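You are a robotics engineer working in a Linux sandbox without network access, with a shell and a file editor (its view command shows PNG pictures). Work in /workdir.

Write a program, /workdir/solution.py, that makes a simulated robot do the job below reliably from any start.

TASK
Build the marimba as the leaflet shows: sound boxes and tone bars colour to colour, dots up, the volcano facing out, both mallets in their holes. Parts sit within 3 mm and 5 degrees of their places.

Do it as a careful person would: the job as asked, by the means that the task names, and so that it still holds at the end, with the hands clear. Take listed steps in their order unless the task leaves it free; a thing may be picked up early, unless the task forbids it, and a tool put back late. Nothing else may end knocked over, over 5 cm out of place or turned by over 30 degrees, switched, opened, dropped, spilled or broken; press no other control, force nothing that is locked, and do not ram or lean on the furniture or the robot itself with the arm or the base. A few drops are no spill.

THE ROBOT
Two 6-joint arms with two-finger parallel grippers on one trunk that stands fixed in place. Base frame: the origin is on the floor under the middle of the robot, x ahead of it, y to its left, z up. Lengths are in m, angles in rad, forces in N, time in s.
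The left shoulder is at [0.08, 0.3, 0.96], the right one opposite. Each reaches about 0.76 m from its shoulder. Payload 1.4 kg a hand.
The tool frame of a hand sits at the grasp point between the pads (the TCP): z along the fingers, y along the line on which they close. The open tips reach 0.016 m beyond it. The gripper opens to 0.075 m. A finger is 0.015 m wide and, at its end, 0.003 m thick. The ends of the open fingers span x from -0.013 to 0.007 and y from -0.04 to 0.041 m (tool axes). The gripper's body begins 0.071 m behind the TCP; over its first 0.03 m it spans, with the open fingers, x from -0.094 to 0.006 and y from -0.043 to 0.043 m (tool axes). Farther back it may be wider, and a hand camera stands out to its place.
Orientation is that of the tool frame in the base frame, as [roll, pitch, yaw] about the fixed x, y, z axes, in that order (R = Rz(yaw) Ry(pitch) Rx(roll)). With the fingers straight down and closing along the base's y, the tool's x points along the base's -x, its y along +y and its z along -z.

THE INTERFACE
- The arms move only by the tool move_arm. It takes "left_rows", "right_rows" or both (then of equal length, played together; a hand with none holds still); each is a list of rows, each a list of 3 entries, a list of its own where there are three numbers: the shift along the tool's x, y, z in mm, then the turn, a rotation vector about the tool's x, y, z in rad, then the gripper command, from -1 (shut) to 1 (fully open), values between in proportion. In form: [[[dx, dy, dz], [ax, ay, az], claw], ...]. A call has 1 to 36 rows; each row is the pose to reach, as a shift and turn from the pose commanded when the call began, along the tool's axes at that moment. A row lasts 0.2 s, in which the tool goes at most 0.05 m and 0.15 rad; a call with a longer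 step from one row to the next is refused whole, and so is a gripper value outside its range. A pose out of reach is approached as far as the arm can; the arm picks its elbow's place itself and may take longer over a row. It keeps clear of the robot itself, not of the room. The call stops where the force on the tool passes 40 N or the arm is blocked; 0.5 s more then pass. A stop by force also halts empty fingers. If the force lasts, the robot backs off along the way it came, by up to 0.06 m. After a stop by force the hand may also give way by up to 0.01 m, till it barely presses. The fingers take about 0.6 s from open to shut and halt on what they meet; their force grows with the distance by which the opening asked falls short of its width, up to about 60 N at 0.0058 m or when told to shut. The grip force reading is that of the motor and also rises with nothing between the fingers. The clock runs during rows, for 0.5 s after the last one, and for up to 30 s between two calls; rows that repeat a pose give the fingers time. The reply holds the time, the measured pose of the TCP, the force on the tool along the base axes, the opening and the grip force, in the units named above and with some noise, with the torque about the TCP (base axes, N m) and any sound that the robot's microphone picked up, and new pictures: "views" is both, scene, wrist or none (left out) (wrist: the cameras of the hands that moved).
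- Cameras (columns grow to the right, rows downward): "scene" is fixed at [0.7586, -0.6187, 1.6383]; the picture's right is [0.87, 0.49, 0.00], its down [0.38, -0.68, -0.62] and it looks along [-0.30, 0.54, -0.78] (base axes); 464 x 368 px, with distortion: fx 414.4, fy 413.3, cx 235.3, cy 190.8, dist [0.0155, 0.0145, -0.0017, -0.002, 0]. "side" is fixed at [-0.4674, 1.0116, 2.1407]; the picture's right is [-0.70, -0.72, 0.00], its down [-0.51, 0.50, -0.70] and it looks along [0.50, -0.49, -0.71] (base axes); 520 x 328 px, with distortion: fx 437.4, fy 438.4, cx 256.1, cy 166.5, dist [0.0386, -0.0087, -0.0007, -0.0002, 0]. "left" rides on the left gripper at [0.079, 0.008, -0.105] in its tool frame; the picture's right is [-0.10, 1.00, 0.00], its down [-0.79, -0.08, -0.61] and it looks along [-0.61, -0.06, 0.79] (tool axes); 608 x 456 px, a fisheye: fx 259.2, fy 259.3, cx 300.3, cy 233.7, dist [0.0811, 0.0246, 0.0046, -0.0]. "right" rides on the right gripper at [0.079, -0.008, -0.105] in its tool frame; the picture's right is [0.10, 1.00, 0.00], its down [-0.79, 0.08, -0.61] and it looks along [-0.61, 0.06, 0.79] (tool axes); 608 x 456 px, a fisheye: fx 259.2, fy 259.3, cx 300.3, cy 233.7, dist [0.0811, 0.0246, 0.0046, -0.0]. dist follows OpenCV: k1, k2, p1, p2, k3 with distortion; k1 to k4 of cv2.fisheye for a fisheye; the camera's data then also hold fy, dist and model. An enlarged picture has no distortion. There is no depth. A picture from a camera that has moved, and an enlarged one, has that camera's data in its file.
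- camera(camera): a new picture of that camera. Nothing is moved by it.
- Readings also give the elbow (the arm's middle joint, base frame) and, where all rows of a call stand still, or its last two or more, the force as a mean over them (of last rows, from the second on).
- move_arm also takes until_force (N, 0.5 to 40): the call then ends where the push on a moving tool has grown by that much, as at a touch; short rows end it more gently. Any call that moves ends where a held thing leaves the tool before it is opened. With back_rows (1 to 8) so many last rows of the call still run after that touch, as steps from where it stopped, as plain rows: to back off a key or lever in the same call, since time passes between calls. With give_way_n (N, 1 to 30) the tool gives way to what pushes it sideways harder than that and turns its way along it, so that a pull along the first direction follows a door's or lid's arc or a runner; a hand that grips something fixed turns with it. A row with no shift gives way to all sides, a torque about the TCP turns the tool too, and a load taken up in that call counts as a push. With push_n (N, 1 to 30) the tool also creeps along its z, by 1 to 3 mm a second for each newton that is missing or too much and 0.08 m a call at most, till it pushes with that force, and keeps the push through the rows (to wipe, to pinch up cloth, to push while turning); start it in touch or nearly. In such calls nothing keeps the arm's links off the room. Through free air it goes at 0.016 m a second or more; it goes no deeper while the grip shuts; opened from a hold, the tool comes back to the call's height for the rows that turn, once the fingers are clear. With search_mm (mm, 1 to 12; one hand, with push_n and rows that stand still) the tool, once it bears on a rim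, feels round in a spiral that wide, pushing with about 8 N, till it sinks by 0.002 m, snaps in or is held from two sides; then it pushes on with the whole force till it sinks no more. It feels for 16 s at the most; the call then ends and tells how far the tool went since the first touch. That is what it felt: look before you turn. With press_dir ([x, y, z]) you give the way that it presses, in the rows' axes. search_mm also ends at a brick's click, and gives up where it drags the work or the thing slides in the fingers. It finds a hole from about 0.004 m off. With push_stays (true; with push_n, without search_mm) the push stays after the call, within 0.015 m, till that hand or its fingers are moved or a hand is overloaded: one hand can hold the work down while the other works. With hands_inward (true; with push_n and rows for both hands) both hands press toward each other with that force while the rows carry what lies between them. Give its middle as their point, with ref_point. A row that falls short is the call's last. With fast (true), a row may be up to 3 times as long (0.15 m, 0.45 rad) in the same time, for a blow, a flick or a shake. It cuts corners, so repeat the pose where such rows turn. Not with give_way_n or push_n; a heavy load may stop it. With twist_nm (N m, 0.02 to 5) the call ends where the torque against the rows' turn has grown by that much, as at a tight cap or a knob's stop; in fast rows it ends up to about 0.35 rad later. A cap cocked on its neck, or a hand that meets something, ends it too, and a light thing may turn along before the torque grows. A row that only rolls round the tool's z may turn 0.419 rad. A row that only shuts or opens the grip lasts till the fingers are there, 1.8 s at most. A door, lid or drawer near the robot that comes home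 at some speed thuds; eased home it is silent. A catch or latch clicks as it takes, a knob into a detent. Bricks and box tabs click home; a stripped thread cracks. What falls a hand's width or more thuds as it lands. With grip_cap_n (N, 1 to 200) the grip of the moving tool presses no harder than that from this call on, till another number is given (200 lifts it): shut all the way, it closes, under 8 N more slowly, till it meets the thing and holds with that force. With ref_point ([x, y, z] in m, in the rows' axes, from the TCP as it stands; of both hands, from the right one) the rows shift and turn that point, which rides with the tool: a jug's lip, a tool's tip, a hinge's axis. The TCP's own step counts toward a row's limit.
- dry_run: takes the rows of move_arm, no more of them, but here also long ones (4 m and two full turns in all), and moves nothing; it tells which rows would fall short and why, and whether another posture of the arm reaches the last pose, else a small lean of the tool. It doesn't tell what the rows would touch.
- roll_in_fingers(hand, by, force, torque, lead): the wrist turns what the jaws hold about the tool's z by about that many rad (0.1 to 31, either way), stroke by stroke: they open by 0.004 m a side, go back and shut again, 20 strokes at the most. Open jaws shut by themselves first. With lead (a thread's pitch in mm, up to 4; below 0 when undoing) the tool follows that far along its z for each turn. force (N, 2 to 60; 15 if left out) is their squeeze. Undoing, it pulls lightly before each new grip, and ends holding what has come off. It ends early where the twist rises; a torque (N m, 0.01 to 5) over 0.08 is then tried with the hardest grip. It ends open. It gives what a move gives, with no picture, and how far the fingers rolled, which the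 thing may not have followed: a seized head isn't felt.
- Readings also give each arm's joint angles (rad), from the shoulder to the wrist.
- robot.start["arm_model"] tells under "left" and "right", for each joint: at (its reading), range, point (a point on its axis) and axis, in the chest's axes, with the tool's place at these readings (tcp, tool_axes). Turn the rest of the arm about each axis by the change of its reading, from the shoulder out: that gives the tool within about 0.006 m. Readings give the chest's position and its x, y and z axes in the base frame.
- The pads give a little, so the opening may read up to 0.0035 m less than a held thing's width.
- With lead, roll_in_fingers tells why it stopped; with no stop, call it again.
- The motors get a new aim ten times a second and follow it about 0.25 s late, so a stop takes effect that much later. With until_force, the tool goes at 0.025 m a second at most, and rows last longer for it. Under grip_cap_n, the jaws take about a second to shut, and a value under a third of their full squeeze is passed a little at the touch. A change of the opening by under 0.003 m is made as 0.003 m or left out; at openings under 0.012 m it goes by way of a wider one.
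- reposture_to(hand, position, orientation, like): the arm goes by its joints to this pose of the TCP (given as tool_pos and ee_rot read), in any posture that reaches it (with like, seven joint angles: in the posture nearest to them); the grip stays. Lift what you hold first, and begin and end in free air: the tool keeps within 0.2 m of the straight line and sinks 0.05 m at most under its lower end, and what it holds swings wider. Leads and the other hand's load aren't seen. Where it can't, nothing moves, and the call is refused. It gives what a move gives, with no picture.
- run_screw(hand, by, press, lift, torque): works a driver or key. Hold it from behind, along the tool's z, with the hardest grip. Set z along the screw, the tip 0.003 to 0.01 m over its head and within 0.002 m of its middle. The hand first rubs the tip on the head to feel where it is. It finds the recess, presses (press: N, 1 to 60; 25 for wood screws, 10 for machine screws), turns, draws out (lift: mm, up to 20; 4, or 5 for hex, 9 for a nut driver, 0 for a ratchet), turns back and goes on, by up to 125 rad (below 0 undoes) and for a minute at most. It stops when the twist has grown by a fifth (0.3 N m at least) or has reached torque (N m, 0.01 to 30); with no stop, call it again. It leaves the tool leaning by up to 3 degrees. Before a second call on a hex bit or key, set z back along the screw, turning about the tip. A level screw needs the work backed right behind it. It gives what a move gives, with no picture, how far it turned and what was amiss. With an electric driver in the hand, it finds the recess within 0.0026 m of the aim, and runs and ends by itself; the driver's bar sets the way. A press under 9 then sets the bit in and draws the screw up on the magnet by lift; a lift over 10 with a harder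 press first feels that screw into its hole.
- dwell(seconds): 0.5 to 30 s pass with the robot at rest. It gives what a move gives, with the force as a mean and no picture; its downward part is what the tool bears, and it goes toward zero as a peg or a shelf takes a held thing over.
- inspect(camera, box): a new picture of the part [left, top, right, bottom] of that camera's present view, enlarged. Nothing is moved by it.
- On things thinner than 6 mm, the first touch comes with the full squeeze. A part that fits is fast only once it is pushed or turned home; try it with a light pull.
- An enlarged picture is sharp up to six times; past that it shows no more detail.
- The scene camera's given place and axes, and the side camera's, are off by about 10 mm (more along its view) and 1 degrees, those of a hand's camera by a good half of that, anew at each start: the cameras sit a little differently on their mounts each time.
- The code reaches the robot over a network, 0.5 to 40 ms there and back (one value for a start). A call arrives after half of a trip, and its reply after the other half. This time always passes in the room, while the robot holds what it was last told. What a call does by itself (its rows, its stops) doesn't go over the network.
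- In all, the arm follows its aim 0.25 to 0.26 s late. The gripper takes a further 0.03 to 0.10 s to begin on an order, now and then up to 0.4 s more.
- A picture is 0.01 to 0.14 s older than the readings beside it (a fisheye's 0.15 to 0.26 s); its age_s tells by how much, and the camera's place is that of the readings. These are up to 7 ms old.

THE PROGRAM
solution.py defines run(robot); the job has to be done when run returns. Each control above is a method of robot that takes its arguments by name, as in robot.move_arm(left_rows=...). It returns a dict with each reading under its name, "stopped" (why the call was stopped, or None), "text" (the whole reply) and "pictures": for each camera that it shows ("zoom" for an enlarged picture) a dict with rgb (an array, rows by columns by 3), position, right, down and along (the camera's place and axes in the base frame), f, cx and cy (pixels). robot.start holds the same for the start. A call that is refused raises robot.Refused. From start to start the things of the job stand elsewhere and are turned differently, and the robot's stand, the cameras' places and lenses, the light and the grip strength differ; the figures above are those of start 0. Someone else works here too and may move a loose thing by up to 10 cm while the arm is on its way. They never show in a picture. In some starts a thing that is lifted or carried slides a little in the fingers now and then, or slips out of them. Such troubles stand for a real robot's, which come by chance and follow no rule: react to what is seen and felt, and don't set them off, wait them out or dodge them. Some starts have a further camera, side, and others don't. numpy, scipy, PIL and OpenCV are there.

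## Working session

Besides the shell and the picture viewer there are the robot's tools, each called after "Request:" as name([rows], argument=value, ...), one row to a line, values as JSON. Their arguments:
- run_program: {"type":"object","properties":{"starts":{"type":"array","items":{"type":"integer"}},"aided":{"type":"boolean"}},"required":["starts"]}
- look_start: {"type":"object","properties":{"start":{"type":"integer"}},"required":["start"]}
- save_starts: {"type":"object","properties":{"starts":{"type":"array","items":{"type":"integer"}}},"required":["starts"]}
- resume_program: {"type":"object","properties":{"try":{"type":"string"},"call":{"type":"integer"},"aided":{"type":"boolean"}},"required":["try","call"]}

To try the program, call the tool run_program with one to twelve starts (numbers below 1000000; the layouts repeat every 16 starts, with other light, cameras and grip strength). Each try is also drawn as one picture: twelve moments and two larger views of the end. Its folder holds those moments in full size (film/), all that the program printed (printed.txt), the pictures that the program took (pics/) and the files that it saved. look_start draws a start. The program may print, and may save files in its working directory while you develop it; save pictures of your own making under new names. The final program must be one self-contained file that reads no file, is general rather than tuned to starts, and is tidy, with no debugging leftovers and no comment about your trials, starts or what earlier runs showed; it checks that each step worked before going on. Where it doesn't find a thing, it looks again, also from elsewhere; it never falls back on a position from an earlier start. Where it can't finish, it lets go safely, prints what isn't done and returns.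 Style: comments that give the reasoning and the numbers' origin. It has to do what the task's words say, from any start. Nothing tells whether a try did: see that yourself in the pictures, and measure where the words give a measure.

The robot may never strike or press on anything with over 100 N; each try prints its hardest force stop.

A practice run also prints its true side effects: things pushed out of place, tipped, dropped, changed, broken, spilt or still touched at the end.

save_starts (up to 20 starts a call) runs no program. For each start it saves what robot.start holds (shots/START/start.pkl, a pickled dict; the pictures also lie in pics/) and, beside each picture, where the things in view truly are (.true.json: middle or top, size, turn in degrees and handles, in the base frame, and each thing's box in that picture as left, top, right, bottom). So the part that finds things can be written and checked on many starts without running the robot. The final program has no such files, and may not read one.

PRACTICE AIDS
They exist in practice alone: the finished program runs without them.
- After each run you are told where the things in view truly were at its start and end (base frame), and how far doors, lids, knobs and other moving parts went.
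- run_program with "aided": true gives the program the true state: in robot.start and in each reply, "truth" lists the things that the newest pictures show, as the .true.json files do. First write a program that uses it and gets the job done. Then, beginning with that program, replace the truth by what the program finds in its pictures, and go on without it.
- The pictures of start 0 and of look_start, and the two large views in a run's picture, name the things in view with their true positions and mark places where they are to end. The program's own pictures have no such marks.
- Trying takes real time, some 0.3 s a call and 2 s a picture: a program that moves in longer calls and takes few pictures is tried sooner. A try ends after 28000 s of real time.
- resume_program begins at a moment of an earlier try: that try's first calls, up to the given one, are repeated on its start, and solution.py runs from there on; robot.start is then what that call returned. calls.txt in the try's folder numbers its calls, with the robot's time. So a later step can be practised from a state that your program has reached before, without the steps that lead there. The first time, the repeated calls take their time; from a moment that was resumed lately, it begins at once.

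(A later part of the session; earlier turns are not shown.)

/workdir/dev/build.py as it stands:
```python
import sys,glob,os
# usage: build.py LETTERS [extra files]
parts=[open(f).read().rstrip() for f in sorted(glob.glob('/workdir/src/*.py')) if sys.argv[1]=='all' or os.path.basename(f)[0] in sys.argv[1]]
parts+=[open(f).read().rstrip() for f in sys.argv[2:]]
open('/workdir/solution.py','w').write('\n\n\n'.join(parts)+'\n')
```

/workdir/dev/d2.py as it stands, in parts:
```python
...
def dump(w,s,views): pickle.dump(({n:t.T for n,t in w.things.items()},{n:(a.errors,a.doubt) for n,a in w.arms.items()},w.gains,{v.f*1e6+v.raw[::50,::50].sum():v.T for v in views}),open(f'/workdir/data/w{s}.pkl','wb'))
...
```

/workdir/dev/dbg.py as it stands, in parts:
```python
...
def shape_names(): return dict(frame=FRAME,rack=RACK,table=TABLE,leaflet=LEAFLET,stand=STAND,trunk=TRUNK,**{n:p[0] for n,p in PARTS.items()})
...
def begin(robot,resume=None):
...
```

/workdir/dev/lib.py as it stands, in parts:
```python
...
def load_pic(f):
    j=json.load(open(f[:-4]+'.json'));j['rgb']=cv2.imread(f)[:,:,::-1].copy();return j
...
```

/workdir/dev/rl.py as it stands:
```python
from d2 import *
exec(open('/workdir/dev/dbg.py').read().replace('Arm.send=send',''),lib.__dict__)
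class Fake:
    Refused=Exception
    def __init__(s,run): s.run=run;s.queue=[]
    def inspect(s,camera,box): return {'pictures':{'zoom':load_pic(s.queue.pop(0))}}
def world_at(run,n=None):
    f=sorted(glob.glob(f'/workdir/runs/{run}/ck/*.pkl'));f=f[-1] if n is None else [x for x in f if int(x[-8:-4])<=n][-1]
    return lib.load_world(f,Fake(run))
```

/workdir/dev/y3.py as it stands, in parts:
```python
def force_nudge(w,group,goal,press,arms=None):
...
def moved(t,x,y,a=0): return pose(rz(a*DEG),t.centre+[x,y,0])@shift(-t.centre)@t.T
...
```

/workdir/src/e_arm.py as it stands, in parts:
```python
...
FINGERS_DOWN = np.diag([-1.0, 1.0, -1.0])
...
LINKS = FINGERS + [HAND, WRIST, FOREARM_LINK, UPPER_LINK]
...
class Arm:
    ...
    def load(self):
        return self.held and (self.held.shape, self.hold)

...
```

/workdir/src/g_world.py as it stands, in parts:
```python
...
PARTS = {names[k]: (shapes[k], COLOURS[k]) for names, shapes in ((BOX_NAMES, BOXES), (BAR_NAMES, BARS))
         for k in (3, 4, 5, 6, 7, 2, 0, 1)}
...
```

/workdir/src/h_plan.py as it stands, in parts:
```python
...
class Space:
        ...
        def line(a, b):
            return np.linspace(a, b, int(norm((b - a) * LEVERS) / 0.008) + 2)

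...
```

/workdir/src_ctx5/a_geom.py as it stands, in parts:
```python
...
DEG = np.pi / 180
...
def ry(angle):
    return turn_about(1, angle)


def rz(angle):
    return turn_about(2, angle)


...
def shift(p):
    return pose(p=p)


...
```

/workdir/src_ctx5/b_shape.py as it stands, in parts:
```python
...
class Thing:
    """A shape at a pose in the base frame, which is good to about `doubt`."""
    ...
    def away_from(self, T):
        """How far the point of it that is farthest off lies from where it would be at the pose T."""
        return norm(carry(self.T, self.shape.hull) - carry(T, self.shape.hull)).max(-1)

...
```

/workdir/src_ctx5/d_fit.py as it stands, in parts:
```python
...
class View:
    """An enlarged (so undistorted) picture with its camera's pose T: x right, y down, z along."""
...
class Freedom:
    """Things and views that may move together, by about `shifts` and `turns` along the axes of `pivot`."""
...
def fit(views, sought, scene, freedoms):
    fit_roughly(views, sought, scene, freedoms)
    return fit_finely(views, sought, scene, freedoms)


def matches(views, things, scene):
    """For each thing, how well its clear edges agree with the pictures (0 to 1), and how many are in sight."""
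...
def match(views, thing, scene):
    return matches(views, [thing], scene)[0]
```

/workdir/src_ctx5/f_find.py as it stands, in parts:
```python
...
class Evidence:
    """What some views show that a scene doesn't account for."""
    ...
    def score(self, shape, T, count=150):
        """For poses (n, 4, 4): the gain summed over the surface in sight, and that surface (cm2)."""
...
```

View /workdir/runs/013_start7/film.png

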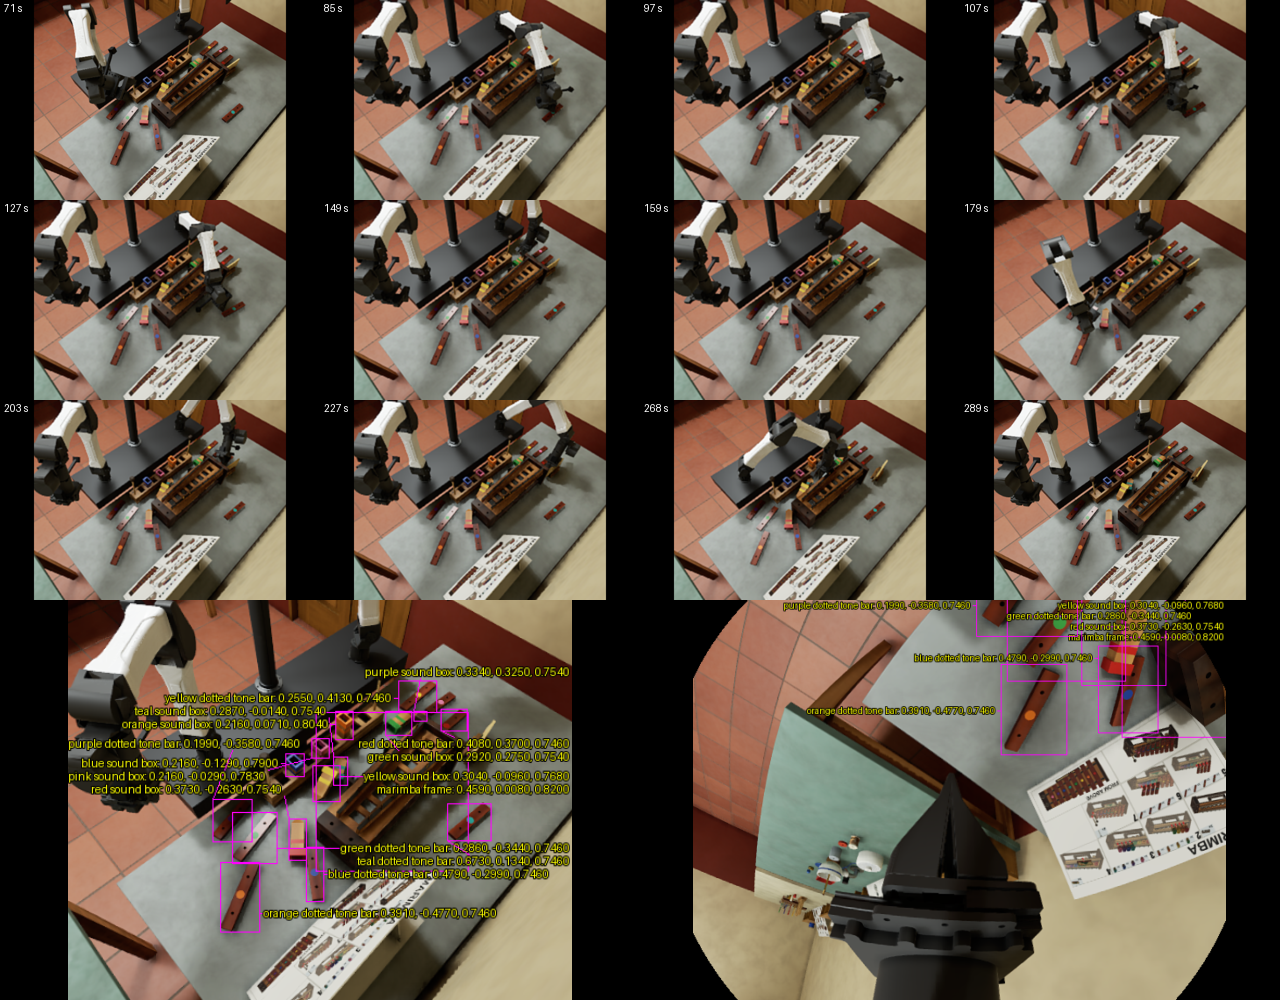

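```bash
cd /workdir && grep -v "look" runs/013_start7/log.txt | cut -c1-130 | tail -11; cat > dev/y4.py <<'E'
def run(robot):
    global PRESS,STANCES
    w=begin(robot,'/workdir/runs/011_start7/ck/0052.pkl');w.failures=[];L,R=w.arms.values();t=w['teal bar']
    PRESS=7
    for roll,dy in ((0,.06),(85,-.06),(-45,.06)):
        STANCES=np.array([ry(-out)@rz(roll*DEG)@FINGERS_DOWN for out in np.array([28,38,46])*DEG]);force_nudge(w,[t],moved(t,0,dy),True)
    PRESS=3.5
    for roll,dy in ((0,-.06),(85,.06)):
        STANCES=np.array([ry(-out)@rz(roll*DEG)@FINGERS_DOWN for out in np.array([28,38,46])*DEG]);force_nudge(w,[t],moved(t,0,dy),True)
    print('\n'.join(l[:150] for l in LOG if 'look' not in l))
E
python dev/build.py all dev/dbg.py dev/y3.py dev/y4.py
```

```text
[191 t234 r293] NUDGE frame right point [  0.  -89.4  69.5] move [68.   0.9  0. ] press 0 tilt 0
[199 t267 r332] haul [ 0.9  0.3 -1.8] [0. 0. 0.] [-5.7, -7.2, -0.3]
[200 t268 r334] haul [ 5.2 -2.1 -3.4] [0.1 0.  0. ] [-6.4, -4.8, 1.0]
[201 t269 r336] haul [15.8 -1.6 -3.1] [ 0.8 -0.2  0. ] [-10.4, -6.3, 2.0]
[202 t271 r338] haul [24.1 -1.5 -3.2] [ 2.9 -0.4  0. ] [-16.2, -6.8, 1.8]
[203 t272 r341] haul [-0.5  4.  -3.8] [ 6.  -0.6  0. ] [-11.8, -5.3, 2.5]
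[204 t273 r343] haul [10.4  4.8 -3.8] [ 5.9 -0.1  0. ] [-15.0, -9.1, 0.7]
[205 t275 r345] haul [10.4  5.4 -3.9] [7.3 0.5 0. ] [-12.2, -3.7, 4.3]
[206 t276 r346] haul [10.1  5.1 -3.8] [8.6 1.2 0. ] [-10.6, -0.6, 5.1]
[207 t277 r349] haul [ 9.8  4.8 -3.7] [9.9 1.9 0. ] [-14.9, -4.1, 4.4]
[214 t280 r361] RESULT frame planned [67.9 -0.1 -0.7] got [42.2 -0.8  3.4]
```

Request:
resume_program(try="011_start7", call=52)

```text
start 7: the program ran to its end; ended at 178 s after 99 calls; force stops 0; side effects: none; picture: runs/014_start7/film.png
truly, at the start (base frame, m): marimba frame middle [0.418, 0.009, 0.82], turned -90.0 degrees; red sound box middle [0.339, -0.261, 0.754], turned -48.0 degrees; red dotted tone bar middle [0.408, 0.37, 0.746], turned -1.0 degrees; orange sound box middle [0.216, 0.071, 0.804], turned -90.0 degrees; orange dotted tone bar middle [0.391, -0.477, 0.746], turned 29.0 degrees; yellow sound box middle [0.304, -0.096, 0.768], turned -76.0 degrees; yellow dotted tone bar middle [0.255, 0.413, 0.746], turned 1.0 degrees; green sound box middle [0.29, 0.241, 0.754], turned -90.0 degrees; green dotted tone bar middle [0.286, -0.344, 0.746], turned 14.0 degrees; teal sound box middle [0.287, -0.014, 0.754], turned -59.0 degrees; teal dotted tone bar middle [0.672, 0.114, 0.746], turned -4.0 degrees; blue sound box middle [0.216, -0.129, 0.79], turned -90.0 degrees; blue dotted tone bar middle [0.478, -0.3, 0.746], turned -125.0 degrees; purple sound box middle [0.334, 0.325, 0.754], turned -38.0 degrees; purple dotted tone bar middle [0.199, -0.358, 0.746], turned 14.0 degrees; pink sound box middle [0.216, -0.029, 0.783], turned -90.0 degrees
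truly, at the end (base frame, m): marimba frame middle [0.418, 0.009, 0.82], turned -90.0 degrees; red sound box middle [0.339, -0.261, 0.754], turned -48.0 degrees; red dotted tone bar middle [0.408, 0.37, 0.746], turned -1.0 degrees; orange sound box middle [0.216, 0.071, 0.804], turned -90.0 degrees; orange dotted tone bar middle [0.391, -0.477, 0.746], turned 29.0 degrees; yellow sound box middle [0.304, -0.096, 0.768], turned -76.0 degrees; yellow dotted tone bar middle [0.255, 0.413, 0.746], turned 1.0 degrees; green sound box middle [0.29, 0.241, 0.754], turned -90.0 degrees; green dotted tone bar middle [0.286, -0.344, 0.746], turned 14.0 degrees; teal sound box middle [0.287, -0.014, 0.754], turned -59.0 degrees; teal dotted tone bar middle [0.673, 0.18, 0.746], turned -4.0 degrees; blue sound box middle [0.216, -0.129, 0.79], turned -90.0 degrees; blue dotted tone bar middle [0.478, -0.3, 0.746], turned -125.0 degrees; purple sound box middle [0.334, 0.325, 0.754], turned -38.0 degrees; purple dotted tone bar middle [0.199, -0.358, 0.746], turned 14.0 degrees; pink sound box middle [0.216, -0.029, 0.783], turned -90.0 degrees
.5 -0.3 -7. ] [9.9, -4.0, 3.7]
[65 t93 r26] haul [ 1.6 10.6  1.9] [-0.2  0.  -7. ] [11.2, -6.0, 2.9]
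[66 t95 r28] haul [3.  5.9 1.9] [-0.   1.4 -7. ] [8.7, -6.4, 3.1]
[67 t96 r30] haul [2.4 4.2 1.7] [ 0.4  2.2 -7. ] [5.2, -3.8, 3.0]
[68 t97 r31] haul [-1.  -5.2  0.9] [ 0.7  2.7 -7. ] [1.3, -3.7, 2.6]
[75 t100 r41] RESULT teal bar planned [ 1.3 51.9 -1.5] got [ 0.8 29.1  0.1]
[75 t100 r41] NUDGE teal bar left point [0. 0. 6.] move [  0.5 -52.    0. ] press 7 tilt 38
[83 t112 r56] haul [ 1.4  9.8 -0. ] [ 0.  -3.5 -7. ] [-8.6, 5.6, 8.7]
[84 t113 r58] haul [ 1.1 -0.1  0.1] [ 0.2 -2.2 -7. ] [-10.3, 5.8, 10.2]
[85 t115 r59] haul [ 1.5 10.4 -0.3] [ 0.4 -2.2 -7. ] [-7.3, 2.3, 7.0]
[86 t116 r61] haul [ 1.3  0.  -0. ] [ 0.6 -0.9 -7. ] [-10.4, 4.4, 10.1]
[87 t117 r63] haul [-2.3 -5.5  0.1] [ 0.7 -0.9 -7. ] [-12.0, 5.6, 9.3]
[88 t119 r65] haul [-2.6 -4.8  0.1] [ 0.4 -1.6 -7. ] [4.8, 2.0, 8.5]
[89 t120 r67] haul [-1.9 -3.7  1. ] [ 0.1 -2.2 -7. ] [8.4, 1.3, 7.9]
[90 t121 r68] haul [-1.8 -3.6  1.1] [-0.2 -2.7 -7. ] [-2.5, 4.6, 7.1]
[97 t124 r76] RESULT teal bar planned [  0.5 -52.    0. ] got [ -0.8 -19.4  -0.9]
[97 t124 r76] NUDGE teal bar left point [0. 0. 6.] move [-0.5 52.   0. ] press 7 tilt 38
[105 t137 r90] haul [-0.7 -8.8 -0.6] [-0.   3.5 -7. ] [10.8, -6.8, 3.9]
[106 t138 r92] haul [-0.5  0.6 -0.7] [-0.1  2.4 -7. ] [8.0, -5.9, 3.2]
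[107 t140 r94] haul [-0.6  1.  -0.7] [-0.2  2.4 -7. ] [10.4, -6.2, 4.5]
[108 t141 r96] haul [ 0.7 -0.6 -0.7] [-0.3  2.6 -7. ] [8.7, -4.8, 4.1]
[109 t142 r97] haul [ 0.4  4.6 -0.7] [-0.2  2.5 -7. ] [9.7, -6.6, 3.9]
[110 t144 r99] haul [ 0.3  2.9 -0.5] [-0.1  3.1 -7. ] [1.0, -3.8, 7.0]
[117 t146 r107] RESULT teal bar planned [-0.5 52.  -0. ] got [ 0.2 30.9  0.9]
[117 t146 r108] NUDGE teal bar left point [  0. -68.   6.] move [  0.5 -52.    0. ] press 3.5 tilt 46
[125 t156 r119] haul [10.7  5.5 11.8] [ 0.  -1.7 -3.5] [-12.0, 5.7, 4.1]
[131 t158 r126] RESULT teal bar planned [ -0.8 -51.9   1.1] got [-0.3 -0.8 -0.2]
[131 t158 r126] NUDGE teal bar left point [0. 0. 6.] move [-0.5 52.   0. ] press 3.5 tilt 38
[140 t170 r140] haul [-1.1  1.1 -0.2] [-0.   1.7 -3.5] [7.8, -2.9, 0.5]
[141 t172 r142] haul [-1.2 -1.6 -0.5] [-0.2  1.9 -3.5] [8.9, -3.8, 0.3]
[142 t173 r144] haul [ 0.1  1.7 -0. ] [-0.3  1.7 -3.5] [10.7, -2.6, 0.3]
[143 t174 r146] haul [ 0.  -3.4 -0.6] [-0.3  1.9 -3.5] [9.6, -2.5, -0.2]
[144 t176 r148] haul [ 0.4 -0.5 -1.1] [-0.3  1.5 -3.5] [-0.7, -2.3, 2.7]
[151 t178 r155] RESULT teal bar planned [-0.5 52.  -0. ] got [ 0.3 27.3  0.7]
```

```bash
cd /workdir && export OMP_NUM_THREADS=1 && ls runs/013_start7/pics | head -5; cat >> dev/rl.py <<'E'
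_keys={}
def look_at(run,n):
    "things and views of the look that ended at call n"
    T,V,G=pickle.load(open(f'/workdir/runs/{run}/looks/{n:04d}.pkl','rb'));SHP=lib.shape_names();things={k:Thing(k,SHP[k],t) for k,t in T.items()};views=[]
    if run not in _keys: _keys[run]={cv2.imread(f)[::40,::40].sum():f for f in glob.glob(f'/workdir/runs/{run}/pics/*zoom*.png')}
    for cam,VT,f,c,R,O,key in V:
        v=View(load_pic(_keys[run][key]),cam,None,G[cam]);v.T=VT;v.riders=[Thing('robot',s,t) for s,t in zip(LINKS,R)];v.others=[Thing('robot',s,t) for s,t in zip(LINKS*2,O)];views.append(v)
    return things,views
def looks_of(run): return [int(f[-8:-4]) for f in sorted(glob.glob(f'/workdir/runs/{run}/looks/*.pkl'))]
E
cat > dev/q1.py <<'E'
from rl import *
rng=np.random.default_rng(0);rows=[]
for run in ('011_start7','013_start7'):
  for n in looks_of(run)[::2]:
    try: things,views=look_at(run,n)
    except KeyError: continue
    scene=list(things.values());shown=[t for t in scene if t.name not in('table','trunk','leaflet')]
    for t,(a,c) in zip(shown,matches(views,shown,scene)):
        if c<30 or (a>.6 and rng.random()>.15): continue
        ev=Evidence(views,[x for x in scene if x is not t]);g,s=ev.score(t.shape,t.T[None],600)[:,0];rows.append((0,a,c,g/(s+2),t.name,run,n))
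        if t.name in PARTS and rng.random()<.6:
            T=t.T;t.T=shift(rz(rng.uniform(0,7))@[rng.uniform(.02,.08),0,0])@T
            fit(views,[t],scene,[Freedom([t],shift(t.centre),.004,.05)]);a,c=match(views,t,scene);g,s=ev.score(t.shape,t.T[None],600)[:,0]
            if c>30 and t.away_from(T)>.012: rows.append((1,a,c,g/(s+2),t.name,run,n))
            t.T=T
pickle.dump(rows,open('/tmp/rows.pkl','wb'))
im=np.full((600,800,3),255,np.uint8)
for k,a,c,g,nm,*_ in rows:
    cv2.circle(im,(int(a*780),int(380-g*100)),3 if c<80 else 5,(0,0,255) if k else (0,160,0) if nm in PARTS else (255,0,0),1)
for a in np.arange(0,1,.1): cv2.line(im,(int(a*780),0),(int(a*780),600),(200,200,200));cv2.putText(im,f'{a:.1f}',(int(a*780),590),0,.5,(0,0,0))
for g in range(-2,4): cv2.line(im,(0,380-g*100),(800,380-g*100),(200,200,200));cv2.putText(im,str(g),(0,380-g*100),0,.5,(0,0,0))
cv2.imwrite('v/a.png',im);print(len(rows));print([(r[4],round(r[1],2),int(r[2]),round(r[3],1),r[6]) for r in rows if r[0]==0 and r[1]<.4 and r[3]<.5])
E
time python dev/q1.py
```

```text
067_zoom.json
067_zoom.png
068_zoom.json
068_zoom.png
069_zoom.json
21
[]
real	0m3.915s
user	0m3.749s
sys	0m0.175s
```

View /workdir/v/a.png

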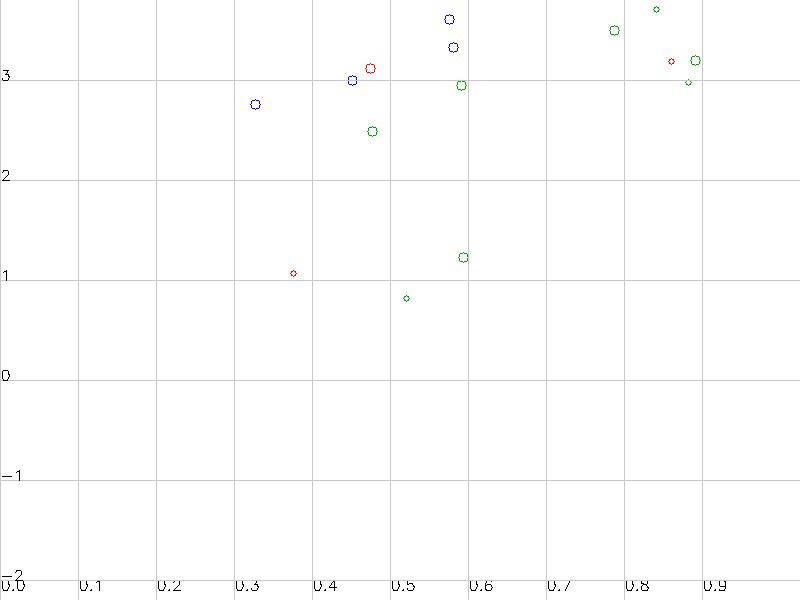

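```bash
cd /workdir && ls runs/013_start7/pics | wc -l; ls runs/011_start7/pics | wc -l; ls runs/011_start7/looks | wc -l; ls runs/013_start7/looks | wc -l; ls runs/013_start7/pics | tail -4; ls runs/011_start7/pics | tail -3;  du -sh runs; df -h . | tail -1
```

```text
152
248
46
36
243_zoom.json
243_zoom.png
244_zoom.json
244_zoom.png
283_zoom.png
284_zoom.json
284_zoom.png
975M	runs
/dev/vda        252G  2.7G   79G   4% /
```

```bash
cd /workdir && export OMP_NUM_THREADS=1 && sed -i 's/looks_of(run)\[::2\]/looks_of(run)/; s/except KeyError: continue/except KeyError: print("key",run,n);continue/; s/rng.random()>.15/rng.random()>.5/; s/int(380-g\*100)/int(450-g*70)/; s/380-g\*100/450-g*70/g; s/range(-2,4)/range(-2,7)/' dev/q1.py && sed -i "s/('011_start7','013_start7')/('011_start7','013_start7','014_start7')/" dev/q1.py && time python dev/q1.py | tr '\n' ' ' | cut -c1-1500
```

```text
110 [] 
real	0m8.743s
user	0m8.627s
sys	0m0.253s
```

```bash
cd /workdir && export OMP_NUM_THREADS=1 && cat > dev/t.py <<'E'
from rl import *
for n in looks_of('011_start7')[:6]:
    things,views=look_at('011_start7',n)
    scene=list(things.values());shown=[t for t in scene if t.name not in('table','trunk','leaflet')]
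    t0=time.time();m=matches(views,shown,scene)
    print(n,len(views),round(time.time()-t0,2),[(t.name,round(a,2),int(c)) for t,(a,c) in zip(shown,m) if c>10])
R=pickle.load(open('/tmp/rows.pkl','rb'))
print([(r[4],round(r[1],2),int(r[2]),round(r[3],1)) for r in R if r[0]==1]);print([(r[4],round(r[1],2),int(r[2]),round(r[3],1)) for r in R if r[0]==0 and r[1]<.5])
E
python dev/t.py; grep look runs/011_start7/log.txt | head -6 | cut -c1-200
```

```text
[('teal bar', np.float64(0.0), 457, np.float64(-5.2)), ('pink bar', np.float64(0.06), 61, np.float64(-1.7)), ('yellow bar', np.float64(0.52), 128, np.float64(2.0)), ('red bar', np.float64(0.03), 210, np.float64(-1.8)), ('green bar', np.float64(0.03), 350, np.float64(-3.4)), ('blue bar', np.float64(0.03), 126, np.float64(-2.5)), ('purple bar', np.float64(0.08), 291, np.float64(-3.0)), ('red box', np.float64(0.02), 367, np.float64(-4.7)), ('pink box', np.float64(0.15), 31, np.float64(-2.7)), ('yellow box', np.float64(0.43), 57, np.float64(-2.1)), ('purple bar', np.float64(0.2), 126, np.float64(1.1)), ('teal bar', np.float64(0.3), 81, np.float64(0.9)), ('pink bar', np.float64(0.06), 100, np.float64(-3.5)), ('panel', np.float64(0.05), 526, np.float64(-1.1)), ('red bar', np.float64(0.1), 80, np.float64(-4.3)), ('green box', np.float64(0.13), 83, np.float64(-1.4)), ('red bar', np.float64(0.1), 77, np.float64(-4.2)), ('teal bar', np.float64(0.51), 109, np.float64(1.4)), ('pink bar', np.float64(0.03), 121, np.float64(-3.9)), ('green box', np.float64(0.18), 70, np.float64(-1.5)), ('purple box', np.float64(0.13), 42, np.float64(-2.1)), ('yellow box', np.float64(0.26), 243, np.float64(2.3)), ('green box', np.float64(0.02), 76, np.float64(-3.1)), ('pink box', np.float64(0.13), 184, np.float64(-1.7))]
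[('rack', np.float64(0.45), 268, np.float64(3.0)), ('purple bar', np.float64(0.48), 179, np.float64(2.5)), ('rack', np.float64(0.33), 147, np.float64(2.8)), ('rack', np.float64(0.23), 96, np.float64(2.6)), ('pink box', np.float64(0.49), 45, np.float64(2.7))]
[54 t108 r195] look r 1 eye [ 0.2  0.3 -0.5 -0.4 -1.   1.1] frame 0.72/227 0.1; rack 0.28/85 0.6; green bar 0.43/202 0.8; purple bar 0.46/106 1.1
[56 t110 r199] look r 1 eye [-0.5  0.2 -0.6 -0.3  1.5  0.5] frame 0.66/202 0.4; rack 0.28/87 0.6; green bar 0.42/220 0.3; purple bar 0.32/88 0.4
[63 t116 r212] look r 1 eye [ 0.3  0.3 -0.1  0.2 -1.4  0.1] frame 0.67/219 0.3; rack 0.34/97 0.6; red box 0.88/203 1.0; green bar 0.43/211 0.2; purple bar 0.44/95 0.4
[66 t126 r233] look r 1 eye [-0.1 -0.3  1.5  2.4 -1.8 -1.3] frame 0.89/493 0.2; rack 0.43/33 1.2; red box 0.79/143 0.3
[69 t128 r240] look r 2 eye [-0.6  0.1 -3.  -6.7  4.3  0.4] frame 0.83/847 0.1; rack 0.46/94 1.1; red box 0.63/191 0.6; stand 0.48/38 0.1
[74 t131 r250] look r 2 eye [ 0.4  0.8  2.1  6.2 -5.   0.2] frame 0.77/884 0.3; rack 0.50/85 0.4; red box 0.82/185 0.6
```

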